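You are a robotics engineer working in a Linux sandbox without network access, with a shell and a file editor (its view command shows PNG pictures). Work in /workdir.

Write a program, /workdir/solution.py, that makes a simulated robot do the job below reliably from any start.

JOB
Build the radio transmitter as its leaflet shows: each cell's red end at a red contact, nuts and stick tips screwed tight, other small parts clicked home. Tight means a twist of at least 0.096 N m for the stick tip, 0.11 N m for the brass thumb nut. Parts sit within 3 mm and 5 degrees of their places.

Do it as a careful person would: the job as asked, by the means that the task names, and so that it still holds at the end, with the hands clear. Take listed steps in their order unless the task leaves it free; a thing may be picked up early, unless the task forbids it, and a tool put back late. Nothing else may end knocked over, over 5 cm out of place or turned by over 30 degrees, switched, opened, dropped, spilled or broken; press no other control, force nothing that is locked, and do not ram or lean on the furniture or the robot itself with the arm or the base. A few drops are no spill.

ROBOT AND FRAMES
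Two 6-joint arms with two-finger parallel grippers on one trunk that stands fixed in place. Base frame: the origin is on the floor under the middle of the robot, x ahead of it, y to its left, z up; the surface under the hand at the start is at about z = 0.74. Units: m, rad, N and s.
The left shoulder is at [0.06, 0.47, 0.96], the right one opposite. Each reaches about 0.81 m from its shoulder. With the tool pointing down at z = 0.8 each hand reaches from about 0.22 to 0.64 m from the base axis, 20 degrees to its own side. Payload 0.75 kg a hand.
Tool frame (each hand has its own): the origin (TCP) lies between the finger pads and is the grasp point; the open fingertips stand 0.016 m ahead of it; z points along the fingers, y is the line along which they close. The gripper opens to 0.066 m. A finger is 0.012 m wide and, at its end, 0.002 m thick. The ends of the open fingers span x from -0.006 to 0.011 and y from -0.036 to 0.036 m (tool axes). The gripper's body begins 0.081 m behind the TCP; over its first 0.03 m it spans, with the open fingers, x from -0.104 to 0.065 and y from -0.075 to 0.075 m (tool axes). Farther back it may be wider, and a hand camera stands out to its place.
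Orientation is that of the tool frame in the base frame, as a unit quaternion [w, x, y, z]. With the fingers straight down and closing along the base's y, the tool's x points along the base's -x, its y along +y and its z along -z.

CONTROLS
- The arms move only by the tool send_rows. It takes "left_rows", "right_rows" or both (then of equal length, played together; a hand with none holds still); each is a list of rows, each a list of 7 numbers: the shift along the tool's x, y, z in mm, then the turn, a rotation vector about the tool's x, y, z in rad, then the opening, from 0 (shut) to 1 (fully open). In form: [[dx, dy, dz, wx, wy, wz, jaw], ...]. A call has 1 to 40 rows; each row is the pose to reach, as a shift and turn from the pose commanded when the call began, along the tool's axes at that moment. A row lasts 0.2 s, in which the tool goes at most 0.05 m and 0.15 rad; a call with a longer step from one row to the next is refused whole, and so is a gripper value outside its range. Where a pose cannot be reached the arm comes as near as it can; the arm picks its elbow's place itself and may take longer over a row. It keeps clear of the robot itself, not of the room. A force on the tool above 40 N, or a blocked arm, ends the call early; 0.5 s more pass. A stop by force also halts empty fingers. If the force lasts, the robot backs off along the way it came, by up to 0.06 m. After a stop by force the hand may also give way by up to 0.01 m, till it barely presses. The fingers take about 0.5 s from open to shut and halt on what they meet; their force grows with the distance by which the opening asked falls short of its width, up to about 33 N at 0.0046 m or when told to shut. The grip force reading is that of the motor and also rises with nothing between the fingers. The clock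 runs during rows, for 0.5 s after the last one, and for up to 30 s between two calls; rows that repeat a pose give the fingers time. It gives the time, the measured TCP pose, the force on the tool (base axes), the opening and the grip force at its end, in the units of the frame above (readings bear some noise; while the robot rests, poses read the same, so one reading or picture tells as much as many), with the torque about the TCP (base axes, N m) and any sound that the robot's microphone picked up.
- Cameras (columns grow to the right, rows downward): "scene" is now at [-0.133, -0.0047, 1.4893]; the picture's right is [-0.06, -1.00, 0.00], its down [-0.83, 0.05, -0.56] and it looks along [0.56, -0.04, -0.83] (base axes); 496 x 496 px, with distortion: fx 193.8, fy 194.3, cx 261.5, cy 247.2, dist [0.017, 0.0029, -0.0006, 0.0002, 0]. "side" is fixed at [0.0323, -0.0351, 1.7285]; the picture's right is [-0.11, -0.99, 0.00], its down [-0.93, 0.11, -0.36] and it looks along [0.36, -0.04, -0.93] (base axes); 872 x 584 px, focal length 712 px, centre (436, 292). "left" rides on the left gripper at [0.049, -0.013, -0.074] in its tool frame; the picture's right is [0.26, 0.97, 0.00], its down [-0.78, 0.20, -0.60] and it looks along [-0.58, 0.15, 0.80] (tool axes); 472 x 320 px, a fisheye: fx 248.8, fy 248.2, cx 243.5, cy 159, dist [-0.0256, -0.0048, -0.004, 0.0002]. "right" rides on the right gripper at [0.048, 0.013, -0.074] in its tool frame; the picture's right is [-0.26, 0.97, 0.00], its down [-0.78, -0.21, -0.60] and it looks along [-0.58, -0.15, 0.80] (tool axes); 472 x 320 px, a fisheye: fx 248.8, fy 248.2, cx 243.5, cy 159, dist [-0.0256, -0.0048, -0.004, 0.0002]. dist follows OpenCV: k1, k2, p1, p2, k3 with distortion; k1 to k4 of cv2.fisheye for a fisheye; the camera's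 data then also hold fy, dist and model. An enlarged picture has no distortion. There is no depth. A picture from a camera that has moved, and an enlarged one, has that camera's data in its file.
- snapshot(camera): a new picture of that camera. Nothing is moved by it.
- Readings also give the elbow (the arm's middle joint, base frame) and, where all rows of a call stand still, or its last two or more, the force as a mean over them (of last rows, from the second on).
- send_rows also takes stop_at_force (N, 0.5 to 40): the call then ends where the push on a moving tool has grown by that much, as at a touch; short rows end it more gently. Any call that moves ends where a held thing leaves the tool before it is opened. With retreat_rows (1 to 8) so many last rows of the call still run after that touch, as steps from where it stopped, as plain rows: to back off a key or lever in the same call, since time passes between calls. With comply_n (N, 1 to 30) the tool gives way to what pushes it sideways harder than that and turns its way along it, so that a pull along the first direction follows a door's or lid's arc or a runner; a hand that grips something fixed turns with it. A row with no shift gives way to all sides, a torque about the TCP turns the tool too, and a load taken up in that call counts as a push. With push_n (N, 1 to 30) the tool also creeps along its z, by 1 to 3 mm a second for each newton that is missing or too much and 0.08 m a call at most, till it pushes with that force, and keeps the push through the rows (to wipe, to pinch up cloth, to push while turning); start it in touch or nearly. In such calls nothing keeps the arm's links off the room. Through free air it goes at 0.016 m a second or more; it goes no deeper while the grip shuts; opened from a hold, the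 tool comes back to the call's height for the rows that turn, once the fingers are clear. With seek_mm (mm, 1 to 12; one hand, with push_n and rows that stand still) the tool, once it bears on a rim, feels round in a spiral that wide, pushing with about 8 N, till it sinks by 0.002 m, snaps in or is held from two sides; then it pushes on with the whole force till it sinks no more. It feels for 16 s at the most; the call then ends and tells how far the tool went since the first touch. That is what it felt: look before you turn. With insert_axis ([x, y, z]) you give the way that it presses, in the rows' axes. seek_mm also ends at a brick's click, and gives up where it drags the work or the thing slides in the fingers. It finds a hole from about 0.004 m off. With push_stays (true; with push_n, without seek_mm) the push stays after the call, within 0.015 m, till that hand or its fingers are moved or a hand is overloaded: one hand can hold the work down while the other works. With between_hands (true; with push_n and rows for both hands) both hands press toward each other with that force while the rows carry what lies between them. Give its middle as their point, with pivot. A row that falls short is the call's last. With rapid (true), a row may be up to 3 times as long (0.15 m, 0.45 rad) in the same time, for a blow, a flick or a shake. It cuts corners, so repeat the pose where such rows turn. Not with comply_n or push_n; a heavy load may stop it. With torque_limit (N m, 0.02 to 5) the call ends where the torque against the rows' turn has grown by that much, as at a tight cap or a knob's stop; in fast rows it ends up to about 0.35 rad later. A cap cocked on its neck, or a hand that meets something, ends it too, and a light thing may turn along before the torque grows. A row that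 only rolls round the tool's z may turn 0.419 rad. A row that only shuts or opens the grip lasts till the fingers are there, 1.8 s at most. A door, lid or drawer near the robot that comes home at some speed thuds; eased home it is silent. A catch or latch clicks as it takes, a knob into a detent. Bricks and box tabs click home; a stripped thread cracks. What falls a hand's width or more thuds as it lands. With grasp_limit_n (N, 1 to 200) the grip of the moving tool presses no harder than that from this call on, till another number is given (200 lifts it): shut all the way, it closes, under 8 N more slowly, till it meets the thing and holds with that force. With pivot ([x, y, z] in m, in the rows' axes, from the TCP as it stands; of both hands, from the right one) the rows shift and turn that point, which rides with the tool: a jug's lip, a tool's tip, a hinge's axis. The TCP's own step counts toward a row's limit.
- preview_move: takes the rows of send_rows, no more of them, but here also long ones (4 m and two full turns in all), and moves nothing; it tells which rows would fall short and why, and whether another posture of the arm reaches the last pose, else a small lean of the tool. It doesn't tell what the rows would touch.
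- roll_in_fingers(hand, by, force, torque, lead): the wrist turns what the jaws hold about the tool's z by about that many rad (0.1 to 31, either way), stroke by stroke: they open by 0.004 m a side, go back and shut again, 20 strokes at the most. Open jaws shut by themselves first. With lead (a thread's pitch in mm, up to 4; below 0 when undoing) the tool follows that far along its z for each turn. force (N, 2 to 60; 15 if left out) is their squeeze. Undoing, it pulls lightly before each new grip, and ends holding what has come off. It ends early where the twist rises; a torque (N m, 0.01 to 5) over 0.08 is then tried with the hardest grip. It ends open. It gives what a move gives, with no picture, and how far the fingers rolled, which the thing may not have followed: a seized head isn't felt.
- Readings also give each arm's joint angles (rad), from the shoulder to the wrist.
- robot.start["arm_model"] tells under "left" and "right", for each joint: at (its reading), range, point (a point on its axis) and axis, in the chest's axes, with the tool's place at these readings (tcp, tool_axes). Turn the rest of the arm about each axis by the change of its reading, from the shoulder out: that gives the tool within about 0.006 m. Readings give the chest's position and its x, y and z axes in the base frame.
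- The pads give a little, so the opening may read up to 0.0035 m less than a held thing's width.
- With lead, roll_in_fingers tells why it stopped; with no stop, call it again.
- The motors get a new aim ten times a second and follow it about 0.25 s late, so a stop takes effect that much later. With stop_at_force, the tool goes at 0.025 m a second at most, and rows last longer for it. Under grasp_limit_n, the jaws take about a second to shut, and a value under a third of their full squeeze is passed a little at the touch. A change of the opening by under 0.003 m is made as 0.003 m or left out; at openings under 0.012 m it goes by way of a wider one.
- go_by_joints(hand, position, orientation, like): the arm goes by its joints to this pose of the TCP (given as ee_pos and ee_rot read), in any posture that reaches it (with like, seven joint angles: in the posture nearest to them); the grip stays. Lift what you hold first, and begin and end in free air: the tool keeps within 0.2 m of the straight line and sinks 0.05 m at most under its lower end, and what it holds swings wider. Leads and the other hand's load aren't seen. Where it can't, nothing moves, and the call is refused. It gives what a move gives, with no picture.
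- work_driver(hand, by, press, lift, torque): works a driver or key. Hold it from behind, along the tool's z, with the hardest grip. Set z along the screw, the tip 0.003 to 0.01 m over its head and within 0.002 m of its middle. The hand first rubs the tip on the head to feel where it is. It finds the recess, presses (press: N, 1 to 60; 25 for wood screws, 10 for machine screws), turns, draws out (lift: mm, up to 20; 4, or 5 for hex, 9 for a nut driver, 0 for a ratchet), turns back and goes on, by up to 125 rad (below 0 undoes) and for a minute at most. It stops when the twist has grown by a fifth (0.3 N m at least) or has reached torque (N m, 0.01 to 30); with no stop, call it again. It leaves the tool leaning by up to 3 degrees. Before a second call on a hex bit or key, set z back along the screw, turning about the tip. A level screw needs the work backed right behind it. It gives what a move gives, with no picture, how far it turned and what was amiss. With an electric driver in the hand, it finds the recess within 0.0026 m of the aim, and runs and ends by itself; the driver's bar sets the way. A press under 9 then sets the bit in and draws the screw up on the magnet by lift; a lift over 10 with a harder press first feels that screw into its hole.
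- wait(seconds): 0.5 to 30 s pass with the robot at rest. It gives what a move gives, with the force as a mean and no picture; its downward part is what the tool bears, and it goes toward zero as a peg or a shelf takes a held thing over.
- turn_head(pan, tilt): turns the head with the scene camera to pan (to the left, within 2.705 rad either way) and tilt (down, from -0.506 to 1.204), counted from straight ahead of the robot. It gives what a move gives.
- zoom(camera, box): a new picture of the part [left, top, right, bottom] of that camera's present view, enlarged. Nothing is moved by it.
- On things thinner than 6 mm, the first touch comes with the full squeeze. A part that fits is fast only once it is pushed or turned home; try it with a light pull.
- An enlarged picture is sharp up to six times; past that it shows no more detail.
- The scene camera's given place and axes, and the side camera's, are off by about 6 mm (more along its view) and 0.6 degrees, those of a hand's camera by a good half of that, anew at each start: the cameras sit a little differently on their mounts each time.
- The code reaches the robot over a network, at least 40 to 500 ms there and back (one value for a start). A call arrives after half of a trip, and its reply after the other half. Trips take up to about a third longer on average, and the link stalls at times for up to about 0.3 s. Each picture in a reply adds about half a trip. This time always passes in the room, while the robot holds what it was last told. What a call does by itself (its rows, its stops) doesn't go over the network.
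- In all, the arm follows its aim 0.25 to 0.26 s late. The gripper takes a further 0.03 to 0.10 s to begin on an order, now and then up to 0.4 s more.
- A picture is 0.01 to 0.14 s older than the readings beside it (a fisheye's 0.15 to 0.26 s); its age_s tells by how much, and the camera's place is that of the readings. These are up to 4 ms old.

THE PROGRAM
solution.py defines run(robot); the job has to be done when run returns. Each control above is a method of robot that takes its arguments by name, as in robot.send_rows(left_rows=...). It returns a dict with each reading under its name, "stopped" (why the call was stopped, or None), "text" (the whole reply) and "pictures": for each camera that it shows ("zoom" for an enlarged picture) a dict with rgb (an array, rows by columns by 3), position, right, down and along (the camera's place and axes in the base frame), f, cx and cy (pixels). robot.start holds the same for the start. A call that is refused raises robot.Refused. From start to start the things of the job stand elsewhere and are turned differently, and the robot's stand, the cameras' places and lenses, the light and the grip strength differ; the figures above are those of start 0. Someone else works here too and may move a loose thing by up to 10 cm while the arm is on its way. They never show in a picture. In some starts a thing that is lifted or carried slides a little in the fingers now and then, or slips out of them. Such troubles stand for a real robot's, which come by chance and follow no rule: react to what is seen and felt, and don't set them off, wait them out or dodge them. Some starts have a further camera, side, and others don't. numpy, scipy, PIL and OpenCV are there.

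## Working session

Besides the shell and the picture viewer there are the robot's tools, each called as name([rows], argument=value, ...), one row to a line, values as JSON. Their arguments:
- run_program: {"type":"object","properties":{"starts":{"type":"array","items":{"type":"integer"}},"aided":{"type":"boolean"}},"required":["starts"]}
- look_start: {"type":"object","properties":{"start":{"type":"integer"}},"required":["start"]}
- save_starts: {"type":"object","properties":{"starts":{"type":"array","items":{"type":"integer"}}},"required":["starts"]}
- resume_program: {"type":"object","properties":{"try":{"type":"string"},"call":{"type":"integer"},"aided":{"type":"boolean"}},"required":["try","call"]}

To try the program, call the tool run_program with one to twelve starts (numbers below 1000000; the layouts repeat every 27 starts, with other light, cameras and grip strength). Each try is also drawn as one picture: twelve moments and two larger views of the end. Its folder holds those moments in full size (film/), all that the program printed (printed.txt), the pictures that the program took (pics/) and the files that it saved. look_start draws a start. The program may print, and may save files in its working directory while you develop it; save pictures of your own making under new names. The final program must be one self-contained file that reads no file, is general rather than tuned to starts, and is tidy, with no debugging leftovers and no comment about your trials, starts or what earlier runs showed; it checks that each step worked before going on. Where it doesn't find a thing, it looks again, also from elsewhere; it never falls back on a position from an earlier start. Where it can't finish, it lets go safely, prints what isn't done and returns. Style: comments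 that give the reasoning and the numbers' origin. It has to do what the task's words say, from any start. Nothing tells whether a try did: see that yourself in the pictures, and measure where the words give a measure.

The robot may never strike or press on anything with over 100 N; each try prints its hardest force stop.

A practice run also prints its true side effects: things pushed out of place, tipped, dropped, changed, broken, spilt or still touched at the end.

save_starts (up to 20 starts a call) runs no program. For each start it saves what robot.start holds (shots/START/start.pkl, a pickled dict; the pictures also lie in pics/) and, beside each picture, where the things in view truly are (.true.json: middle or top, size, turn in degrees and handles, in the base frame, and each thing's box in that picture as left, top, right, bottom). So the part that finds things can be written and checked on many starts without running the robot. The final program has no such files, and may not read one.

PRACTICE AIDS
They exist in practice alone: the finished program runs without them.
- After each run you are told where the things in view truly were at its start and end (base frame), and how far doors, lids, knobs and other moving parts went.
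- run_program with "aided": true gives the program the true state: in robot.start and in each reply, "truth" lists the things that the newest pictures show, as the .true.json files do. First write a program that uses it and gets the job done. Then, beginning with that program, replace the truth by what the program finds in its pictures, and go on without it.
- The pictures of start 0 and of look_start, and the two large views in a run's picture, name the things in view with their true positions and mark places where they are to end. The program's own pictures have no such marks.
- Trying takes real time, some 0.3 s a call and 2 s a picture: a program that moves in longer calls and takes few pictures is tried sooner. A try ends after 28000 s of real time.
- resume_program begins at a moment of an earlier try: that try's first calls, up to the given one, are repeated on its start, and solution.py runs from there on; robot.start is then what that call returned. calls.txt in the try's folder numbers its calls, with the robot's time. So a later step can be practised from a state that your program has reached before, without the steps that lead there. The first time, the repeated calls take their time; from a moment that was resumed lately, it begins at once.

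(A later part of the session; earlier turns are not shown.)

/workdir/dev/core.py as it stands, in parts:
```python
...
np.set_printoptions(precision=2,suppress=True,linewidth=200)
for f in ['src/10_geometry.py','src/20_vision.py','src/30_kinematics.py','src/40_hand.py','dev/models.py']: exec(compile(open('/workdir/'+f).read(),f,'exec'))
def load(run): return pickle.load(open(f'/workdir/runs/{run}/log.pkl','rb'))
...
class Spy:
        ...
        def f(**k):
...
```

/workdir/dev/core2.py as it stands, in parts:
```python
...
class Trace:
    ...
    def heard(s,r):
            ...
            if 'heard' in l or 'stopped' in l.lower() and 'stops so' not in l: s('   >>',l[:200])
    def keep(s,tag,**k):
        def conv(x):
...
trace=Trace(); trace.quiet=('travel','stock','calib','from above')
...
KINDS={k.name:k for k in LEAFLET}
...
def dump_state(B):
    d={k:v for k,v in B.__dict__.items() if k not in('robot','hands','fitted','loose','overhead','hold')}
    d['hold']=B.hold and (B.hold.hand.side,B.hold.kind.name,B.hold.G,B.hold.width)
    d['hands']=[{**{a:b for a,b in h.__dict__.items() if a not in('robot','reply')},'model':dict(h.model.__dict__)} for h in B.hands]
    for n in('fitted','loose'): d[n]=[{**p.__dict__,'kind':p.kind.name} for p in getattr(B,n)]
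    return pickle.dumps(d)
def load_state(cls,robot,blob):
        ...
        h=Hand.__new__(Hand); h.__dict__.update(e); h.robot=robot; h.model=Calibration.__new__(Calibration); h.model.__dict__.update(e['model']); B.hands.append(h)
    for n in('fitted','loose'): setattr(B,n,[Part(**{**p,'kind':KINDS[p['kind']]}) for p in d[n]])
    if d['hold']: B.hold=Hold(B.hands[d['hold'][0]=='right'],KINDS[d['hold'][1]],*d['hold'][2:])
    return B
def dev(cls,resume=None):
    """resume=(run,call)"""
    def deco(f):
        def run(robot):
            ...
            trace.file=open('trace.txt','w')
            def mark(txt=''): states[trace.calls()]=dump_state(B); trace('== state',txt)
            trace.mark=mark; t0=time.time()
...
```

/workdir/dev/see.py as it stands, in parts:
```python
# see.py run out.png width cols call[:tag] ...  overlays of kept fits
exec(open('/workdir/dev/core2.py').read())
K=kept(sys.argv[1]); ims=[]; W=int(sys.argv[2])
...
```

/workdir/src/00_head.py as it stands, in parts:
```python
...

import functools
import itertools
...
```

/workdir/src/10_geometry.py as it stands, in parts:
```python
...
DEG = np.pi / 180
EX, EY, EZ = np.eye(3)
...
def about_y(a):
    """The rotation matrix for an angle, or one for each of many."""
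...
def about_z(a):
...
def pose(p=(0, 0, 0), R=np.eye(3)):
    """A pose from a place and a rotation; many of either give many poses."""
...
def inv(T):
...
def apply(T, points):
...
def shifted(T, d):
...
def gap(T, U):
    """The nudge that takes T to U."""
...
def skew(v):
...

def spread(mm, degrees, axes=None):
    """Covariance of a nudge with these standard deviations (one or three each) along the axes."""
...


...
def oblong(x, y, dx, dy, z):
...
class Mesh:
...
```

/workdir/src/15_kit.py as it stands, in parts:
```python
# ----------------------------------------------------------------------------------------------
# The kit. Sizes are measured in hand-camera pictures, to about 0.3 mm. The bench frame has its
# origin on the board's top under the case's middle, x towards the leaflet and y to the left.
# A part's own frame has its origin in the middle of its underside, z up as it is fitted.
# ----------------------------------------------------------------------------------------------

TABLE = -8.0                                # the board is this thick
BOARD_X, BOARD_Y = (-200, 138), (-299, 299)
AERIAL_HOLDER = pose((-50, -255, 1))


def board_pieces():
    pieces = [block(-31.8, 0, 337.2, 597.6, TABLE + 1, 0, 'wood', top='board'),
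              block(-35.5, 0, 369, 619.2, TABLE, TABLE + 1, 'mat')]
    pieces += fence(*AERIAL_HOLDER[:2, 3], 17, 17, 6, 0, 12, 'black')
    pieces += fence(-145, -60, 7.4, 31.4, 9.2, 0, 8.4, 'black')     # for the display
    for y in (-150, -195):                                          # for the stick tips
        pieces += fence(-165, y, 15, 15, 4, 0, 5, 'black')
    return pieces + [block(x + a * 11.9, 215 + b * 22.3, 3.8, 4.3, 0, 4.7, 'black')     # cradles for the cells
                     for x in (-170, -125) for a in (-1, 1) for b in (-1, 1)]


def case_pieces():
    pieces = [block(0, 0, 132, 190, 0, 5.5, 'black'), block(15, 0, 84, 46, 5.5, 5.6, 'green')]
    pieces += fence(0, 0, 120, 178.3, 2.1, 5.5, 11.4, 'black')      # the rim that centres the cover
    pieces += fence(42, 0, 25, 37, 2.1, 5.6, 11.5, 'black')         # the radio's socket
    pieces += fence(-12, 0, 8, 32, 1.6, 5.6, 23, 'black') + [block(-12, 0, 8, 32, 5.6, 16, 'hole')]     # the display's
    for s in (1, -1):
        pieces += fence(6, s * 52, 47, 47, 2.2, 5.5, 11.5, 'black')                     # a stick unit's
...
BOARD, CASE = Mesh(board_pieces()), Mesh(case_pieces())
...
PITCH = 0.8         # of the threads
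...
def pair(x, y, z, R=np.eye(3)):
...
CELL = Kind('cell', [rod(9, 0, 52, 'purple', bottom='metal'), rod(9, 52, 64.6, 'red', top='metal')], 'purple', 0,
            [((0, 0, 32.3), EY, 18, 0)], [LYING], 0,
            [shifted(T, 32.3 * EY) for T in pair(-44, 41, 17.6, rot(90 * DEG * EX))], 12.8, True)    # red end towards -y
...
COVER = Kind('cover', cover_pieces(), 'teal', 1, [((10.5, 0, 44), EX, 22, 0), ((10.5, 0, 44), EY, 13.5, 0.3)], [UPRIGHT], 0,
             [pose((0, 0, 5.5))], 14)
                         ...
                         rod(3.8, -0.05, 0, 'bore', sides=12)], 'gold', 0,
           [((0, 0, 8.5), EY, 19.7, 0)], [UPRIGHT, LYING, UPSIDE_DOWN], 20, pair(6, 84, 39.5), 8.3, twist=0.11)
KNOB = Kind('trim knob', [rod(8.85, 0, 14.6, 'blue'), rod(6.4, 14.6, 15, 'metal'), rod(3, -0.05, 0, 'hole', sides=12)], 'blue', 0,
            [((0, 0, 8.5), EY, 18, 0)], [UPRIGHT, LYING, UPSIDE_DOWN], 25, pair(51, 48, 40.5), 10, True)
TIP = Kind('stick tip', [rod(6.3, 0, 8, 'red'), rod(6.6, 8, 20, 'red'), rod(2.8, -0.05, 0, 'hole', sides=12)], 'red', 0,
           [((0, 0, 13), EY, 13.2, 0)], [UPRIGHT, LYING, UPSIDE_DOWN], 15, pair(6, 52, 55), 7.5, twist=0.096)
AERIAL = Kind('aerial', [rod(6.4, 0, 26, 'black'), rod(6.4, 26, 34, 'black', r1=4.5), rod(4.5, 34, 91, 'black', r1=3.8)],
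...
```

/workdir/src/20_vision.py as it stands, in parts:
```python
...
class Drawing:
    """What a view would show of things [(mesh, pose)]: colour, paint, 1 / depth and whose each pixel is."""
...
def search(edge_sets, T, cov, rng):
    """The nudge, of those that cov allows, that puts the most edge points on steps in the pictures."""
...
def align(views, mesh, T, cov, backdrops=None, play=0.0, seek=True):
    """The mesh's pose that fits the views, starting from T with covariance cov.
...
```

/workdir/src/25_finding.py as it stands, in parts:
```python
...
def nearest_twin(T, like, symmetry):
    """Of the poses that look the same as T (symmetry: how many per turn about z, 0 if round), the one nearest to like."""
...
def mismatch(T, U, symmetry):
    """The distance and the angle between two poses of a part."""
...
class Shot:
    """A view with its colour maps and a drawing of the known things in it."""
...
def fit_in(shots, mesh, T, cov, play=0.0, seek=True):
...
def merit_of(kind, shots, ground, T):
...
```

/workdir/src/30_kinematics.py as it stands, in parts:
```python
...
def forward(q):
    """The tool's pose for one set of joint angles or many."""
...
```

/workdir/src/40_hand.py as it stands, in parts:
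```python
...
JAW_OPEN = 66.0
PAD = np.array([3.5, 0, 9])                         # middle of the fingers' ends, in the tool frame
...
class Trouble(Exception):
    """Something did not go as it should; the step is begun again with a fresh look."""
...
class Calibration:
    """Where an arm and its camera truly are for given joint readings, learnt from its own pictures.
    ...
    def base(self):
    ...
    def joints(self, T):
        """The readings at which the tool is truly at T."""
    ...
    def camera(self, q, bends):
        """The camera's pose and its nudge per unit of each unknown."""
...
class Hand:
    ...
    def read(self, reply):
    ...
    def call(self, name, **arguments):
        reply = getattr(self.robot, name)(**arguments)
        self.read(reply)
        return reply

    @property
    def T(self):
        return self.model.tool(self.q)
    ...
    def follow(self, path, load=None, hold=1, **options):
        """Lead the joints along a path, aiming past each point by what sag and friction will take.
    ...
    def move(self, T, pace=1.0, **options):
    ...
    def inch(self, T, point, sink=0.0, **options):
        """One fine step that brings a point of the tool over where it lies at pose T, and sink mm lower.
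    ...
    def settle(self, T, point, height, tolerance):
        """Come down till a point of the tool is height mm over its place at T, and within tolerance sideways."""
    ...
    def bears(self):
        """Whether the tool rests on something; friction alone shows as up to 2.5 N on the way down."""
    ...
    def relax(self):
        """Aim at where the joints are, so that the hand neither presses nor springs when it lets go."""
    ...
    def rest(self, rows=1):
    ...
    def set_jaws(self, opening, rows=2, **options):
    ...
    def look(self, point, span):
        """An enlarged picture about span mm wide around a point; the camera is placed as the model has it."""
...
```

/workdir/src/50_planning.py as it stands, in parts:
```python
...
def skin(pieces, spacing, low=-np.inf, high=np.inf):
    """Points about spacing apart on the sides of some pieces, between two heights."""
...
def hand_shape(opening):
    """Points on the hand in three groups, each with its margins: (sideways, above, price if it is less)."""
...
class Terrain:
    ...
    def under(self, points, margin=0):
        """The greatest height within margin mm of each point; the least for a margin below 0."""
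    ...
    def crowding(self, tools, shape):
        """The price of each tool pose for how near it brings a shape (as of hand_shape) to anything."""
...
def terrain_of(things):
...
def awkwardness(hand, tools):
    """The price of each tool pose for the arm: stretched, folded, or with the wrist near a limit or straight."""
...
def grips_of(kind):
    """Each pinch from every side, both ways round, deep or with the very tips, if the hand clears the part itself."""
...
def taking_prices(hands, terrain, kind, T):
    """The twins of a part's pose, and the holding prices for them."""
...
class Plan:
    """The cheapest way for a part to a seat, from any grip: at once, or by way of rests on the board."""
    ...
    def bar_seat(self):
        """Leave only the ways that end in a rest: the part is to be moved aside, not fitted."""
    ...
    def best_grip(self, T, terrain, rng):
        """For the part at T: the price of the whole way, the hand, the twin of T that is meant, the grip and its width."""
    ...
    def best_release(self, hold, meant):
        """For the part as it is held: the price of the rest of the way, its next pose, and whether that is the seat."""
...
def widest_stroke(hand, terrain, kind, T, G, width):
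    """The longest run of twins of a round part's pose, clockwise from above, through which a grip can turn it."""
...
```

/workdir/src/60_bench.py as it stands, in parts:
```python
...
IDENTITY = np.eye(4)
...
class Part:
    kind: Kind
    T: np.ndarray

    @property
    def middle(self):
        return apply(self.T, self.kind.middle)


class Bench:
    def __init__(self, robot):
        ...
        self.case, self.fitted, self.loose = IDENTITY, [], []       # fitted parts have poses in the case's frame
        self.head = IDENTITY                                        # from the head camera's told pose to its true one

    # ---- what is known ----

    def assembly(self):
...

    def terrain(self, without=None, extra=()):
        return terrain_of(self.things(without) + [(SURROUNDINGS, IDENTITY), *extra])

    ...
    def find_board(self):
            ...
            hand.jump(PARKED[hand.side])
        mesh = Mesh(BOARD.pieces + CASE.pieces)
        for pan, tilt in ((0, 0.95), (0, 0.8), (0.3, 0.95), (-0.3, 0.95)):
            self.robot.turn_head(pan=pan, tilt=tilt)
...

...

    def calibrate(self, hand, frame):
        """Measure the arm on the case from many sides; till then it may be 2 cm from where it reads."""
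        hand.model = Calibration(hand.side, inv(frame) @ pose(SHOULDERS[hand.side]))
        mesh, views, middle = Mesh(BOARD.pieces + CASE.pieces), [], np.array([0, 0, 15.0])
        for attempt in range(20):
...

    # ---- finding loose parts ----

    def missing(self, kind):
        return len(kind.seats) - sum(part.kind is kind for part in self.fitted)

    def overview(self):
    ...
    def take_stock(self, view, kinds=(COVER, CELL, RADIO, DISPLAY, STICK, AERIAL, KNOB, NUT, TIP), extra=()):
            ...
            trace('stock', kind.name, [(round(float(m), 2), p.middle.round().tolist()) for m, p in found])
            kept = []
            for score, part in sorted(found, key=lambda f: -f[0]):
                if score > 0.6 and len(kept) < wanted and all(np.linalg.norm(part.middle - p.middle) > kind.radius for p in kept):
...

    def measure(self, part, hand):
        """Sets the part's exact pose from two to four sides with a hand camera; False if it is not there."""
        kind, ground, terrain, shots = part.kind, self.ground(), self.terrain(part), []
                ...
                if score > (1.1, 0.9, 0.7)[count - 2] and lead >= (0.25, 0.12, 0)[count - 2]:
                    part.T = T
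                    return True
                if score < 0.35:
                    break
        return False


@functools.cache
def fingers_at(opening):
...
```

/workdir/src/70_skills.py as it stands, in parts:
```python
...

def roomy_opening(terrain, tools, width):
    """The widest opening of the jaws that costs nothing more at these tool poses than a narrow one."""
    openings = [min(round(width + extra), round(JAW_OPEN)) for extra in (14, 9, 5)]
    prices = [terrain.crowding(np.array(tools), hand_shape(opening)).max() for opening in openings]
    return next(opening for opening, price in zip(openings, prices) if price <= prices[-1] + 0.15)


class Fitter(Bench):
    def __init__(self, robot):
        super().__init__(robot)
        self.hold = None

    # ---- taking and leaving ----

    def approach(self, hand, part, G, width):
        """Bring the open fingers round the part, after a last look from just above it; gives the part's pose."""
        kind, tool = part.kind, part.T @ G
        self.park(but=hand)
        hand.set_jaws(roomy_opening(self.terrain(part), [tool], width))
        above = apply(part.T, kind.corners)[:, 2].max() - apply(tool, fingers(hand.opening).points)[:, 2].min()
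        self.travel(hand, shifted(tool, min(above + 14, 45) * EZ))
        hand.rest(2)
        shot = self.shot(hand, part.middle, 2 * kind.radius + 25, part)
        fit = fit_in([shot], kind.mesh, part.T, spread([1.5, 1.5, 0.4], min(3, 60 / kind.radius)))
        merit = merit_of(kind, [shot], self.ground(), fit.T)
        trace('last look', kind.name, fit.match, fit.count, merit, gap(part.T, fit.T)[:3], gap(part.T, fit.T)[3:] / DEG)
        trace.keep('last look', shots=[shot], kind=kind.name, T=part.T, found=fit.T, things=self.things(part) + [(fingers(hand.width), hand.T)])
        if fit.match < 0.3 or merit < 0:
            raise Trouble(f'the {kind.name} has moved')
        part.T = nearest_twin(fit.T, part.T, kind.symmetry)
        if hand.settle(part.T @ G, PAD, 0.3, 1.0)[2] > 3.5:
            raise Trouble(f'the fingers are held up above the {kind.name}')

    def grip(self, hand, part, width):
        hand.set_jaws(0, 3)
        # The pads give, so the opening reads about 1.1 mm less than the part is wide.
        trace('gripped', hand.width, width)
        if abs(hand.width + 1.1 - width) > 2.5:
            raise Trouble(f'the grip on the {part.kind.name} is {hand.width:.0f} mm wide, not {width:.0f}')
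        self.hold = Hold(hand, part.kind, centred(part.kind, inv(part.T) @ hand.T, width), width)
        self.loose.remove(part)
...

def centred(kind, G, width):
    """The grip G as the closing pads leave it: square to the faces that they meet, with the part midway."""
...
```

```bash
cd /workdir && python3 - <<'E'
p='src/15_kit.py'; s=open(p).read()
s=s.replace("pair(6, 84, 39.5), 8.3, twist=0.11)","pair(6, 84, 39.4), 8.4, twist=0.11)")
s=s.replace("pair(51, 48, 40.5), 10, True)","pair(51, 48, 40.8), 9.6, True)")
s=s.replace("pair(6, 52, 55), 7.5, twist=0.096)","pair(6, 52, 55.5), 7, twist=0.096)")
open(p,'w').write(s)

p='src/40_hand.py'; s=open(p).read()
s=s.replace('''        reply = getattr(self.robot, name)(**arguments)
        self.read(reply)
''','''        try:
            reply = getattr(self.robot, name)(**arguments)
        except self.robot.Refused as refusal:
            raise Trouble(f'the {self.side} arm refused: {refusal}') from None
        self.read(reply)
''')
open(p,'w').write(s)

p='src/70_skills.py'; s=open(p).read()
a=s.index("def centred(kind, G, width):"); centred=s[a:]
s='''# ----------------------------------------------------------------------------------------------
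# Handling one part: take it, set it down, seat it, press it, screw it on, and check it.
# ----------------------------------------------------------------------------------------------

@dataclass
class Hold:
    """A part in a hand; G is the tool's pose in the part's frame, origin the tool's pose when it gripped."""
    hand: Hand
    kind: Kind
    G: np.ndarray
    width: float
    origin: np.ndarray

    @property
    def T(self):
        return self.hand.T @ inv(self.G)

    @property
    def foot(self):
        """The point of the part that has to find its place, in the tool frame."""
        return apply(inv(self.G), self.kind.middle * (self.kind is CELL))

    @property
    def corners(self):
        return apply(inv(self.G), skin(self.kind.pieces, 15))


'''+centred+'''

def roomy_opening(terrain, tools, width):
    """The widest opening of the jaws that costs nothing more at these tool poses than a narrow one."""
    openings = [min(round(width + extra), round(JAW_OPEN)) for extra in (14, 9, 5)]
    prices = [terrain.crowding(np.array(tools), hand_shape(opening)).max() for opening in openings]
    return next(opening for opening, price in zip(openings, prices) if price <= prices[-1] + 0.15)


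def spans(hand, width):
    """Whether the jaws are as wide as this; the pads give, so they read about 1.1 mm less."""
    return abs(hand.width + 1.1 - width) < 2.7


class Fitter(Bench):
    def __init__(self, robot):
        super().__init__(robot)
        self.hold = None

    # ---- taking and leaving ----

    def rise(self, hand):
        hand.move(self.raised(hand, hand.T, hand.T[2, 3] + 30), 0.25)

    def approach(self, hand, part, G, width):
        """Bring the open fingers round the part, after a last look from just above it."""
        kind, tool = part.kind, part.T @ G
        self.park(but=hand)
        hand.set_jaws(roomy_opening(self.terrain(part), [tool], width))
        above = apply(part.T, kind.corners)[:, 2].max() - apply(tool, fingers(hand.opening).points)[:, 2].min()
        self.travel(hand, shifted(tool, min(above + 14, 45) * EZ))
        hand.rest(2)
        shot = self.shot(hand, part.middle, 2 * kind.radius + 25, part)
        fit = fit_in([shot], kind.mesh, part.T, spread([1.5, 1.5, 0.4], min(3, 60 / kind.radius)))
        merit = merit_of(kind, [shot], self.ground(), fit.T)
        trace('last look', kind.name, fit.match, fit.count, merit, gap(part.T, fit.T)[:3], gap(part.T, fit.T)[3:] / DEG)
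        trace.keep('last look', shots=[shot], kind=kind.name, T=part.T, found=fit.T, things=self.things(part) + [(fingers(hand.width), hand.T)])
        if fit.match < 0.3 or merit < -0.1:
            raise Trouble(f'the {kind.name} has moved')
        part.T = nearest_twin(fit.T, part.T, kind.symmetry)
        if hand.settle(part.T @ G, PAD, 0.3, 1.0)[2] > 3.5:
            raise Trouble(f'the fingers are held up above the {kind.name}')

    @staticmethod
    def grip(hand, kind, width):
        hand.set_jaws(0, 3)
        if not spans(hand, width):
            hand.rest(3)
        trace('gripped', hand.width, width, hand.reply[hand.side + '_finger_force'])
        if not spans(hand, width):
            raise Trouble(f'the grip on the {kind.name} is {hand.width:.0f} mm wide, not {width:.0f}')

    def take(self, hand, part, G, width):
        self.approach(hand, part, G, width)
        self.grip(hand, part.kind, width)
        self.hold = Hold(hand, part.kind, centred(part.kind, inv(part.T) @ hand.T, width), width, hand.T)
        self.loose.remove(part)
        self.rise(hand)
        self.look_at_hold()

    def look_at_hold(self):
        """Find how the part sits in the fingers now, and give the view."""
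        hold = self.hold
        hand, kind = hold.hand, hold.kind
        hand.rest(2)
        if not spans(hand, hold.width):
            raise Trouble(f'the {kind.name} has slipped')
        shot = self.shot(hand, apply(hold.T, kind.middle), 2 * kind.radius + 20)
        # Between flat pads it can only slide along them and turn about the line on which they close.
        pads = pose(apply(hand.T, PAD), hand.T[:3, :3])
        still, slid = (fit_in([shot], kind.mesh, hold.T, spread([mm, 0.4, mm], [0.8, degrees, 0.8], pads, hold.T))
                       for mm, degrees in ((0.8, 2), (3.5, 9)))
        fit = slid if slid.match > still.match + 0.08 else still
        trace('in hand', kind.name, still.match, slid.match, fit.count, gap(hold.G, inv(fit.T) @ hand.T) / np.repeat([1, DEG], 3))
        trace.keep('in hand', shots=[shot], kind=kind.name, T=hold.T, found=fit.T, things=self.things() + [(fingers(hand.width), hand.T)])
        if fit.match < 0.25:
            raise Trouble(f'the {kind.name} does not show in the fingers as it should')
        hold.G = inv(nearest_twin(fit.T, hold.T, kind.symmetry)) @ hand.T
        return shot.view

    def let_go(self):
        """Open and rise; the part counts as loose till it is found to be home."""
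        hold = self.hold
        hand, part = hold.hand, Part(hold.kind, hold.T, hold.hand.clicked)
        hand.relax()
        self.hold = None
        self.loose.append(part)
        hand.set_jaws(roomy_opening(self.terrain(part), [hand.T], hold.width), 4)
        self.rise(hand)
        return part

    def put(self, tool):
        """From above, set the held part down where the tool has this pose."""
        self.hold.hand.settle(tool, self.hold.foot, 0, 3)
        self.hold.hand.clicked = False
        return self.let_go()

    # ---- seating ----

    def case_as_seen(self, views, covering, doubt=spread([2.5, 2.5, 0.8], [0.25, 0.25, 1.5])):
        """The case's pose as one hand's camera has it from one place, with these things before it; None if it isn't there."""
        backdrops = [Drawing(view, [(BOARD, IDENTITY)] + covering) for view in views]
        fit = align(views, self.assembly(), self.case, doubt, backdrops)
        trace('case', fit.match, fit.count, gap(self.case, fit.T)[:3], gap(self.case, fit.T)[3:] / DEG)
        trace.keep('case', shots=views, mesh=self.assembly(), T=self.case, found=fit.T, things=[(BOARD, IDENTITY)] + covering)
        return fit.T if fit.match > 0.45 and fit.count > 120 else None

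    def seat(self, local):
        """From above, bring the held part into its place, given in the case's frame, and push it home."""
        hold = self.hold
        hand, kind = hold.hand, hold.kind
        for _ in range(3):
            views = [self.look_at_hold(), hand.look(apply(self.case, local[:3, 3] / 2), 260)]
            case = self.case_as_seen(views, [(kind.mesh, hold.T), (fingers(hand.width), hand.T)])
            if case is not None:
                self.place_case(case)
            elif kind is COVER:         # it hides the case, which has been looked at just before
                case = self.case
            else:
                raise Trouble('the case is not where it was')
            tool, hand.clicked = case @ local @ hold.G, False
            hand.settle(tool, hold.foot, kind.entry + 2.5, 0.6)
            if self.sink(hand, tool, hold.foot, kind.entry - 1.5):
                # Beyond about 20 N the part slides in the fingers.
                self.push(hand, tool, hold.foot, range(8, 21, 3) if kind.clicks else ())
                return
            hand.move(shifted(hand.T, 16 * EZ), 0.25)
        raise Trouble(f'the {kind.name} does not go in')

    @staticmethod
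    def sink(hand, tool, point, rim):
        """Go down by feel till something bears. If a point of the tool is then still rim mm too high, feel round."""
        aim, tries = tool, 0
        for _ in range(50):
            height = (apply(hand.T, point) - apply(tool, point))[2]
            if height < -3 or hand.bears and height < rim:
                return True
            if hand.bears:
                tries += 1
                if tries > 16:
                    break
                aim = shifted(tool, about_z(1.1 * tries) @ EX * (0.6 + 0.1 * tries))
            hand.inch(aim, point, 0 if hand.bears else 1.5)
            trace('sink', apply(hand.T, point) - apply(tool, point), gap(tool, hand.T)[3:] / DEG, hand.force, tries)
        return False

    @staticmethod
    def push(hand, tool, point, forces):
        """Press straight down, harder step by step, till a click is heard."""
        for force in forces:
            height = (apply(hand.T, point) - apply(tool, point))[2]
            if hand.clicked or height < -3:
                break
            hand.move(shifted(tool, (height - 0.5) * EZ), load=-force * EZ, hold=2)
            trace('push', force, apply(hand.T, point) - apply(tool, point), hand.force, hand.width)

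    def press(self, part, seat):
        """Press a part that stands in its seat home with the shut fingers, on the middle of its top."""
        kind, home = part.kind, self.case @ seat
        top = np.r_[part.middle[:2], apply(home, kind.corners)[:, 2].max()]
        proud = apply(part.T, kind.corners)[:, 2].max() - top[2]
        bearing, slant, roll = np.mgrid[0:360:15, 0:56:5, 0:360:45].reshape(3, -1) * DEG
        turns = about_z(bearing) @ about_y(np.pi - slant) @ about_z(roll)
        # Slanted fingers touch with the lower edge of their ends.
        ends = oblong(3.75, 0, 10.5, 4.4, 16)
        shares = np.exp(-2 * (turns[:, 2] @ ends.T))
        points = shares @ ends / shares.sum(1, keepdims=True)
        tools = pose(top - np.einsum('nij,nj->ni', turns, points), turns)
        price = (slant / (40 * DEG)) ** 2 + 0.3 * np.abs(np.cos(roll)) + self.terrain(part).crowding(tools, hand_shape(0)[:2])
        prices = np.array([price + awkwardness(hand, tools) for hand in self.hands])
        if not np.isfinite(prices.min()):
            raise Trouble(f'there is no way to press the {kind.name}')
        side, k = np.unravel_index(prices.argmin(), prices.shape)
        hand = self.hands[side]
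        self.park(but=hand)
        hand.set_jaws(0, 3)
        self.travel(hand, shifted(tools[k], (proud + 20) * EZ))
        hand.rest(2)
        # This posture has its own small error, which the part's place as seen from here takes out.
        shot = self.shot(hand, part.middle, 2 * kind.radius + 25, part)
        fit = fit_in([shot], kind.mesh, part.T, spread([1.2, 1.2, 0.3], 0.3))
        tool = shifted(tools[k], (fit.T - part.T)[:3, 3] * (fit.match > 0.4))
        hand.clicked = False
        hand.settle(tool, points[k], proud + 2.5, 0.7)
        self.sink(hand, tool, points[k], np.inf)
        self.push(hand, tool, points[k], range(8, 33, 4))
        part.fast = part.fast or hand.clicked
        hand.relax()
        self.rise(hand)
        return hand

    # ---- screwing ----

    def best_stroke(self, part):
        """The hand, the grip and the run of poses that screw a part on with the least ado."""
        grips, terrain, found = grips_of(part.kind), self.terrain(part), []
        for hand, k in itertools.product(self.hands, np.flatnonzero(grips.G[:, 2, 2] < -0.6)):
            poses, price = widest_stroke(hand, terrain, part.kind, pose(part.T[:3, 3]), grips.G[k], grips.width[k])
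            if len(poses) > 2:
                found.append((price + 2 * grips.price[k] + 16 / (len(poses) - 1), hand, grips.G[k], poses))
        if not found:
            raise Trouble(f'there is no room to turn the {part.kind.name}')
        trace('stroke', [(f[0], f[1].side, f[2][:3, 2], len(f[3])) for f in [min(found, key=lambda f: f[0])]])
        return min(found, key=lambda f: f[0])[1:]

    def follow_case(self, hand, part):
        """Look at the case past the fingers, which are round the part; gives how far it has turned clockwise."""
        before, place = self.case, part.T[:3, 3]
        case = self.case_as_seen([hand.look((place + before[:3, 3]) / 2, 260)], [(part.kind.mesh, part.T), (fingers(hand.width), hand.T)],
                                 spread([1.2, 1.2, 0.6], [0.25, 0.25, 4], pose(place), before))
        if case is None:
            raise Trouble('the case is not where it was')
        self.place_case(case)
        part.T = pose(apply(self.case @ inv(before), place), part.T[:3, :3])
        return -gap(before, self.case)[5]

    def stroke(self, hand, part, G, span, left):
        """Turn the gripped part, which is left mm from its seat, through one stroke; gives the greatest twist felt,
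        and whether the part is surely tight."""
        start, angle, along, twists = part.T, 0.0, 0.0, [0.0]
        # A slanted grip also bends the part, by up to 0.25 N m, and the wrist feels a share of that as twist.
        sure = part.kind.twist + 0.05 + 0.25 * np.tan(np.arccos(-G[2, 2]))
        while angle < span - 0.01:
            # From the first touch the twist grows by 0.05 N m with each notch.
            notches = 1 if twists[-1] > 0.07 else 2 if left - PITCH * angle / (2 * np.pi) < 0.9 else 4
            angles = np.minimum(angle + NOTCH * np.arange(1, notches + 1), span)
            # The push keeps the thread in touch and the case on the board.
            hand.follow([hand.model.joints(T) for T in start @ pose(R=about_z(-angles)) @ G], load=-4 * EZ)
            # Only the last joint runs freely enough to tell the twist; its own friction is 0.025 N m.
            twists.append((-hand.torque @ forward(hand.q)[:3, 2] - 0.025) / -G[2, 2])
            angle = angles[-1]
            trace('turn', angle / DEG, twists[-1], hand.force[2], hand.width)
            # The case stands loose, and it takes 0.2 N m to turn it along.
            if twists[-1] > 0.07:
                along += self.follow_case(hand, part)
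            if min(twists[-2:]) > sure or along > 3 * DEG:
                return max(twists), True
        return max(twists), False

    def screw(self, part, seat):
        """Turn a part that stands on its thread, stroke by stroke, till it is tight; gives the hand that did it."""
        kind, width = part.kind, part.kind.pinches[0][2]
        hand, G, poses = self.best_stroke(part)
        span, part.T = (len(poses) - 1) * NOTCH, poses[0]
        self.approach(hand, part, G, width)
        opening, part.T = hand.opening, pose(part.T[:3, 3], poses[0, :3, :3])
        left = first = part.T[2, 3] - seat[2, 3]
        for turned in np.arange(span, 24 * np.pi, span):
            self.grip(hand, kind, width)
            twist, tight = self.stroke(hand, part, G, span, left)
            left -= PITCH * span / (2 * np.pi)
            hand.relax()
            hand.set_jaws(opening, 3)
            # Or else a whole turn past the seat: then the fingers have slipped on it with all their hold.
            part.fast = left < 1.2 and (tight or left < -PITCH and twist > kind.twist)
            if part.fast or tight or turned > 5 * np.pi and left > max(first - 0.8, 1.2):
                break
            back = part.T @ pose(6 * EZ, about_z(np.arange(-span, 0.01, NOTCH))) @ G
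            hand.follow([hand.model.joints(T) for T in back], hold=3)
            self.follow_case(hand, part)
            shot = self.shot(hand, part.middle, 2 * kind.radius + 25, part)
            part.T = pose(fit_in([shot], kind.mesh, part.T, spread([0.6, 0.6, 0.8], 0.3)).T[:3, 3], part.T[:3, :3])
            if left > 0.9:
                left = (left + part.T[2, 3] - seat[2, 3]) / 2
            trace('height', (inv(self.case) @ part.T)[:3, 3], left, twist)
            hand.settle(part.T @ G, PAD, 0.3, 1.0)
        self.rise(hand)
        return hand

    # ---- checking ----

    def examine(self, part, hand, seat):
        """Sets the pose of a part at its seat from two sides, each time against the case; False if it isn't there."""
        kind, shots = part.kind, []
        for _ in range(2):
            self.go_to_view(hand, self.terrain(part), part.middle, min(kind.radius, 30), [s.view for s in shots], 165 + 0.4 * kind.radius)
            views = [hand.look(part.middle, 2 * kind.radius + 45), hand.look(apply(self.case, seat[:3, 3] / 2), 260)]
            case = self.case_as_seen(views, [(kind.mesh, part.T), (fingers(hand.width), hand.T)])
            if case is not None:
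                if not shots:
                    self.place_case(case)
                views[0].T = self.case @ inv(case) @ views[0].T
            shots.append(Shot(views[0], Drawing(views[0], self.things(part) + [(fingers(hand.width), hand.T)])))
        fit = max((fit_in(shots, kind.mesh, T, spread([1, 1, 2.5], min(2, 60 / kind.radius)), 0.3)
                   for T in (part.T, nearest_twin(self.case @ seat, part.T, kind.symmetry))), key=lambda f: f.match)
        trace('examined', kind.name, fit.match, fit.count, gap(nearest_twin(self.case @ seat, fit.T, kind.symmetry), fit.T) / np.repeat([1, DEG], 3))
        trace.keep('examined', shots=shots, kind=kind.name, T=part.T, found=fit.T, things=self.things(part))
        if fit.match > 0.4:
            part.T = fit.T
        return fit.match > 0.4
'''
open(p,'w').write(s)

p='src/10_geometry.py'; s=open(p).read()
a=s.index("def spread("); b=s.index("# ------",a)
s=s[:a]+'''def spread(mm, degrees, frame=None, T=None):
    """Covariance of a nudge with these standard deviations (one or three each).

    With a frame, they hold along its axes and about its origin, and the nudge is that of the pose T.
    """
    C = np.diag(np.r_[np.ones(3) * mm, np.ones(3) * degrees * DEG] ** 2)
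    if frame is None:
        return C
    carry = np.eye(6)
    carry[:3, 3:] = skew(frame[:3, 3] - T[:3, 3])
    A = carry @ np.kron(np.eye(2), frame[:3, :3])
    return A @ C @ A.T


'''+s[b:]
open(p,'w').write(s)

p='src/60_bench.py'; s=open(p).read()
s=s.replace('''    T: np.ndarray

    @property
    def middle''','''    T: np.ndarray
    fast: bool = False      # whether it has clicked, or been screwed tight

    @property
    def middle''')
open(p,'w').write(s)
E
grep -n "spread(" src/*.py | grep -v "^src/70" | cut -c1-170
```

```text
src/10_geometry.py:89:def spread(mm, degrees, frame=None, T=None):
src/20_vision.py:237:        doubt = np.sqrt(np.percentile(np.sum(rates @ (cov + spread(play, 0)) * rates, 1), 80))
src/20_vision.py:241:                slips[k] = search([e], T, spread(play, 0), rng)[:3]
src/25_finding.py:232:    trials, found = [(T, spread(size, np.degrees(1.3 * size / kind.radius)), 0)], []
src/25_finding.py:236:                       spread([size, size, 0.5], [0.3, 0.3, np.degrees(1.5 * size / kind.radius)]), 0.05))
src/40_hand.py:107:        return rate @ self.cov @ rate.T + spread(0.6, 0.15)
src/40_hand.py:112:        self.sightings.append((q, self.bends(q), eye, np.linalg.inv(cov + spread(0.35, 0.06))))
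src/60_bench.py:146:            for doubt in (spread([12, 12, 8], 1.5), spread(2, 0.3)):
src/60_bench.py:171:            for shape, cov, seek in ((CASE, doubt, True), (mesh, spread(3, 1), False)):
src/60_bench.py:194:        fit = align([view], mesh, self.case, spread([3, 3, 0.3], [0.1, 0.1, 2]), [backdrop])
src/60_bench.py:196:            found = align([view], mesh, match_from_above(view, mesh, 40), spread([8, 8, 0.3], [0.1, 0.1, 4]), [backdrop])
```

```bash
cd /workdir && cat > src/80_job.py <<'E'
# ----------------------------------------------------------------------------------------------
# The job.
# ----------------------------------------------------------------------------------------------

class Job(Fitter):
    def __init__(self, robot):
        super().__init__(robot)
        self.shaken = False         # whether the last step ended in trouble

    def attempt(self, step, *arguments):
        """Do a step, from a safe state; False if it met trouble."""
        try:
            if self.shaken:
                self.recover()
            self.shaken = False
            step(*arguments)
        except (Trouble, ValueError) as trouble:        # a fit to a hopeless picture ends in the latter
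            trace.fault(trouble)
            self.shaken, self.trouble = True, trouble
        return not self.shaken

    def recover(self):
        """Leave what is held in its seat or where it came from, and take the hands clear."""
        for hand in self.hands:
            hand.call('wait', seconds=0.5)
        hold = self.hold
        if hold and hold.hand.width > 2 and self.lodged(Part(hold.kind, hold.T)) is None:
            # Should the way back fail as well, the part is set down wherever it is then.
            tool, hold.origin = hold.origin, None
            if tool is None:
                corners = apply(hold.hand.T, hold.corners)
                tool = shifted(hold.hand.T, -(corners[:, 2] - self.terrain().under(corners)).min() * EZ)
            self.travel(hold.hand, shifted(tool, 30 * EZ), hold.corners)
            self.put(tool)
        elif hold and hold.hand.width > 2:
            self.let_go()
        self.hold = None
        for hand in self.hands:
            if hand.opening < hand.width - 1:
                hand.relax()
                hand.set_jaws(hand.width + 8, 3)
        self.park()

    def prepare(self):
        frame = self.find_board()
        for hand in self.hands:
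            hand.model = Calibration(hand.side, inv(frame) @ pose(SHOULDERS[hand.side]))
        self.overview()
        case = self.case
        for hand in self.hands:
            self.calibrate(hand)
        self.overview()
        if self.case is not case:
            raise Trouble('the case has moved while the arms were measured on it')

    # ---- choosing ----

    def free_seats(self, kind):
        return [seat for seat in kind.seats
                if not any(part.kind is kind and np.linalg.norm(part.T[:3, 3] - seat[:3, 3]) < 10 for part in self.fitted)]

    def lodged(self, part):
        """The free seat in which a loose part stands, past its rim; None if it stands in none."""
        for seat in self.free_seats(part.kind):
            off = gap(nearest_twin(self.case @ seat, part.T, part.kind.symmetry), part.T)
            if np.hypot(*off[:2]) < 3.5 and -4 < off[2] < part.kind.entry - 0.5 and np.linalg.norm(off[3:]) < 10 * DEG:
                return seat
        return None

    def hardship(self, part, extra=()):
        """How hard a part is to take: the least price, lowered by every other grip that is nearly as good."""
        prices = taking_prices(self.hands, self.terrain(part, extra), part.kind, part.T)[1].min(1)
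        return -0.5 * np.log(np.exp(-prices / 0.5).sum() + 1e-6)

    def in_the_way(self, part, seat):
        """The loose parts that lie on that seat, or would be hard to take once this part is in it."""
        seated = [(part.kind.mesh, self.case @ seat)]
        near = [other for other in self.loose
                if other is not part and np.linalg.norm(other.middle - seated[0][1][:3, 3]) < 140 + part.kind.radius]
        return [other for other in near if terrain_of(seated).under(apply(other.T, skin(other.kind.pieces, 5)), -2).max() > 0
                or self.hardship(other, seated) > max(self.hardship(other) + 0.5, 1)]

    def choose(self, kind):
        """The part of this kind and the seat that are the least trouble, the plan, and what is in the way."""
        options = []
        for part, seat in itertools.product(self.of_kind(kind), self.free_seats(kind)):
            plan, others = Plan(self.hands, self.terrain(part), kind, self.case @ seat), self.in_the_way(part, seat)
            options.append((plan.best_grip(part.T, self.terrain(part), self.rng)[0] + 3 * len(others), part, seat, plan, others))
        trace('options', [(round(float(o[0]), 1), o[1].middle.round().astype(int).tolist(), round(o[2][1, 3]), len(o[4])) for o in options])
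        return min(options, key=lambda option: option[0])[1:]

    def nearer_hand(self, part):
        return min(self.hands, key=lambda hand: np.linalg.norm(part.middle - hand.model.base[:3, 3]))

    # ---- fitting ----

    def carry(self, part, plan):
        """Take a part one step along a plan; gives it where it is let go, the hand, and whether that is its seat."""
        kind = part.kind
        price, hand = plan.best_grip(part.T, self.terrain(part), self.rng)[:2]
        hand = hand if np.isfinite(price) else self.nearer_hand(part)
        if kind is COVER:
            self.measure_case(hand)
        self.measure(part, hand)
        price, hand, part.T, G, width = plan.best_grip(part.T, self.terrain(part), self.rng)
        trace('grip', price, hand.side, (part.T @ G)[:3, 3], (part.T @ G)[:3, 2], width)
        if not np.isfinite(price):
            raise Trouble(f'there is no way to take the {kind.name}')
        self.take(hand, part, G, width)
        hold = self.hold
        for _ in range(3):
            price, T, is_seat = plan.best_release(hold, G)
            trace('release', price, is_seat, T[:3, 3], T[:3, 2], (T @ hold.G)[:3, 2])
            if not np.isfinite(price):
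                raise Trouble(f'the {kind.name} cannot be set down as it is held')
            corners = hold.corners
            self.travel(hand, shifted(T @ hold.G, (kind.entry + 16 if is_seat else 25) * EZ), corners)
            self.look_at_hold()
            if np.abs(hold.corners - corners).max() < 2:        # or else it has slid on the way
                break
        if not is_seat:
            return self.put(T @ hold.G), hand, False
        self.seat(inv(self.case) @ T)
        return self.let_go(), hand, True

    def finish(self, part, hand, seat):
        """Bring a part that stands in its seat home and see that it is; False if it has to come out again."""
        kind = part.kind
        for looks in (1, 2, 3):
            if not self.examine(part, hand, seat) and not part.fast:
                self.loose.remove(part)
                raise Trouble(f'the {kind.name} is not in its seat')
            # Of the 3 mm and 5 degrees that are allowed, about a third is kept for the cameras' error.
            distance, angle = mismatch(self.case @ seat, part.T, kind.symmetry)
            home = distance < 2 and angle < 3.5 * DEG
            if home and (part.fast or not (kind.clicks or kind.twist)):
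                break
            if looks == 3:
                # What has been pressed twice with 32 N and is all the way down has clicked unheard.
                if not (part.fast or kind.clicks and distance < 1):
                    return False
                if not home:
                    print(f'Doubtful: the {kind.name} is fast, but seems {distance:.1f} mm and {angle / DEG:.0f} degrees off.')
            elif not part.fast:
                if self.lodged(part) is None:
                    return False
                if kind.twist or kind.clicks:
                    hand = self.screw(part, seat) if kind.twist else self.press(part, seat)
        self.loose.remove(part)
        self.fitted.append(Part(kind, nearest_twin(seat, inv(self.case) @ part.T, kind.symmetry)))
        return True

    def fit_one(self, kind):
        """Bring a loose part of this kind home, or else move aside one that is in its way."""
        if all(self.lodged(part) is None for part in self.of_kind(kind)):
            self.overview()
        trace.mark(kind.name)
        if not self.of_kind(kind):
            self.search(kind)
        for part in self.of_kind(kind):
            seat = self.lodged(part)
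            if seat is not None and self.finish(part, self.nearer_hand(part), seat):
                return
        part, seat, plan, others = self.choose(kind)
        if others:
            other, terrain = others[0], self.terrain(others[0], [(kind.mesh, self.case @ seat)])
            plan = Plan(self.hands, terrain, other.kind, self.case @ self.free_seats(other.kind)[0])
            plan.bar_seat()
            self.carry(other, plan)
            return
        for _ in range(5):
            part, hand, seated = self.carry(part, plan)
            if seated and self.finish(part, hand, seat):
                return

    def build(self):
        if not any(self.attempt(self.prepare) for _ in range(3)):
            return
        for kind in LEAFLET:
            for _ in range(8 + 6 * len(kind.seats)):
                if self.missing(kind):
                    self.attempt(self.fit_one, kind)
            if self.missing(kind):      # the later steps rest on this one
                return


def run(robot):
    job = Job(robot)
    job.build()
    any(job.attempt(job.park) for _ in range(3))
    undone = [f'{job.missing(kind)} x {kind.name}' for kind in LEAFLET if job.missing(kind)]
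    print(f'Not done: {", ".join(undone)}. The last trouble: {job.trouble}.' if undone else 'The transmitter is built.')
E
python3 - <<'E'
p='/workdir/src/80_job.py'; s=open(p).read()
s=s.replace("        self.shaken = False         # whether the last step ended in trouble\n","        self.shaken, self.trouble = False, None     # whether the last step ended in trouble, and the last one met\n")
open(p,'w').write(s)
p='/workdir/src/60_bench.py'; s=open(p).read()
s=s.replace('''        self.head = IDENTITY                                        # from the head camera's told pose to its true one
''','''        self.head = IDENTITY                                        # from the head camera's told pose to its true one
        self.refuted = []                                           # parts that a closer look did not bear out
''')
s=s.replace('''    def terrain(self, without''','''    def of_kind(self, kind):
        return [part for part in self.loose if part.kind is kind]

    def missing(self, kind):
        return len(kind.seats) - sum(part.kind is kind for part in self.fitted)

    def terrain(self, without''')
s=s.replace('''    # ---- finding loose parts ----

    def missing(self, kind):
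        return len(kind.seats) - sum(part.kind is kind for part in self.fitted)
''','''    # ---- finding loose parts ----
''')
s=s.replace('''    def calibrate(self, hand, frame):''','''    def calibrate(self, hand):''')
s=s.replace('''        hand.model = Calibration(hand.side, inv(frame) @ pose(SHOULDERS[hand.side]))
        mesh, views, middle''','''        mesh, views, middle''')
s=s.replace('''        mesh = Mesh(BOARD.pieces + CASE.pieces)
        for pan, tilt''','''        mesh, self.case, self.loose = Mesh(BOARD.pieces + CASE.pieces), IDENTITY, []
        for pan, tilt''')
s=s.replace('''            kept = []
            for score, part in sorted(found''','''            found = [(score - 0.3 * sum(p.kind is kind and np.linalg.norm(p.middle - part.middle) < 10 for p in self.refuted), part)
                     for score, part in found]
            kept = []
            for score, part in sorted(found''')
s=s.replace('''    def measure(self, part, hand):
        """Sets the part's exact pose from two to four sides with a hand camera; False if it is not there."""''','''    def search(self, kind):
        """Look over the board with the hand cameras, first where the case hides things from the head."""
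        for x, y in ((100, 70), (100, 210), (-30, 210), (-170, 210), (-150, 70), (0, 50), (-30, 320)):
            for hand, point in zip(self.hands, np.array([(x, y, 5.0), (x, -y, 5.0)])):
                with contextlib.suppress(Trouble):
                    self.go_to_view(hand, self.terrain(), point, 40, nearest=210, least_slant=10)
                    view = hand.look(point, 280)
                    self.take_stock(view, [kind], [(fingers(hand.width), hand.T)])
                    trace.keep('search', view=view, things=self.things())
                if self.of_kind(kind):
                    return
        self.refuted = []
        raise Trouble(f'no {kind.name} is to be seen')

    def measure(self, part, hand):
        """Sets the part's exact pose from two to four sides with a hand camera."""''')
s=s.replace('''                    part.T = T
                    return True
                if score < 0.35:
                    break
        return False
''','''                    part.T = T
                    return
                if score < 0.35:
                    break
        self.loose.remove(part)
        self.refuted.append(part)
        raise Trouble(f'the {kind.name} is not where it seemed to be')
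''')
open(p,'w').write(s)
p='/workdir/src/70_skills.py'; s=open(p).read()
s=s.replace('''    def seat(self, local):''','''    def measure_case(self, hand):
        middle = apply(self.case, (0, 0, 15))
        self.go_to_view(hand, self.terrain(), middle, 60, (), 185, 10)
        case = self.case_as_seen([hand.look(middle, 240)], [(fingers(hand.width), hand.T)])
        if case is None:
            raise Trouble('the case is not where it was')
        self.place_case(case)

    def seat(self, local):''')
open(p,'w').write(s)
p='/workdir/src/00_head.py'; s=open(p).read()
s=s.replace("import functools","import contextlib\nimport functools"); open(p,'w').write(s)
p='/workdir/dev/core2.py'; s=open(p).read()
s=s.replace("    def keep(s,tag,**k):","""    def fault(s,e):
        import traceback
        s('!! TROUBLE',type(e).__name__,e,'@',' < '.join('%s:%d'%(f.name,f.lineno) for f in traceback.extract_tb(e.__traceback__)[::-1][:4]))
    def keep(s,tag,**k):""")
s=s.replace("('robot','hands','fitted','loose','overhead','hold')","('robot','hands','fitted','loose','overhead','hold','refuted','trouble')")
s=s.replace("B.hold.G,B.hold.width)","B.hold.G,B.hold.width,B.hold.origin)")
s=s.replace("for n in('fitted','loose'): d[n]","for n in('fitted','loose','refuted'): d[n]")
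s=s.replace("for n in('fitted','loose'): setattr(B,n,[Part(**{**p,'kind':KINDS[p['kind']]}) for p in d[n]])","B.shaken=False; B.trouble=None\n    for n in('fitted','loose','refuted'): setattr(B,n,[Part(**{**p,'kind':KINDS[p['kind']]}) for p in d.get(n,[])])")
s=s.replace("def mark(txt=''): states[trace.calls()]=dump_state(B); trace('== state',txt)","def mark(txt=''): states[trace.calls()]=dump_state(B); trace('== state',txt,'%.0fs'%(time.time()-t0))")
open(p,'w').write(s)
E
cat > solution.py <<'E'
exec(open('/workdir/dev/core2.py').read())
@dev(Job)
def run(job):
    job.build()
    any(job.attempt(job.park) for _ in range(3))
    print([(k.name,job.missing(k)) for k in LEAFLET if job.missing(k)] or 'built', job.trouble)
E
python3 -c "
exec(open('/workdir/solution.py').read())"; python3 -m pyflakes --version 2>/dev/null; ls shots | head -50 | tr '\n' ' '
```

```text
0 1 10 100 1001 11 12 123456 13 14 15 16 17 18 19 2 20 21 22 23 24 25 26 27 3 30 4 48 5 5003 53 6 7 77777 8 9 999999 
```

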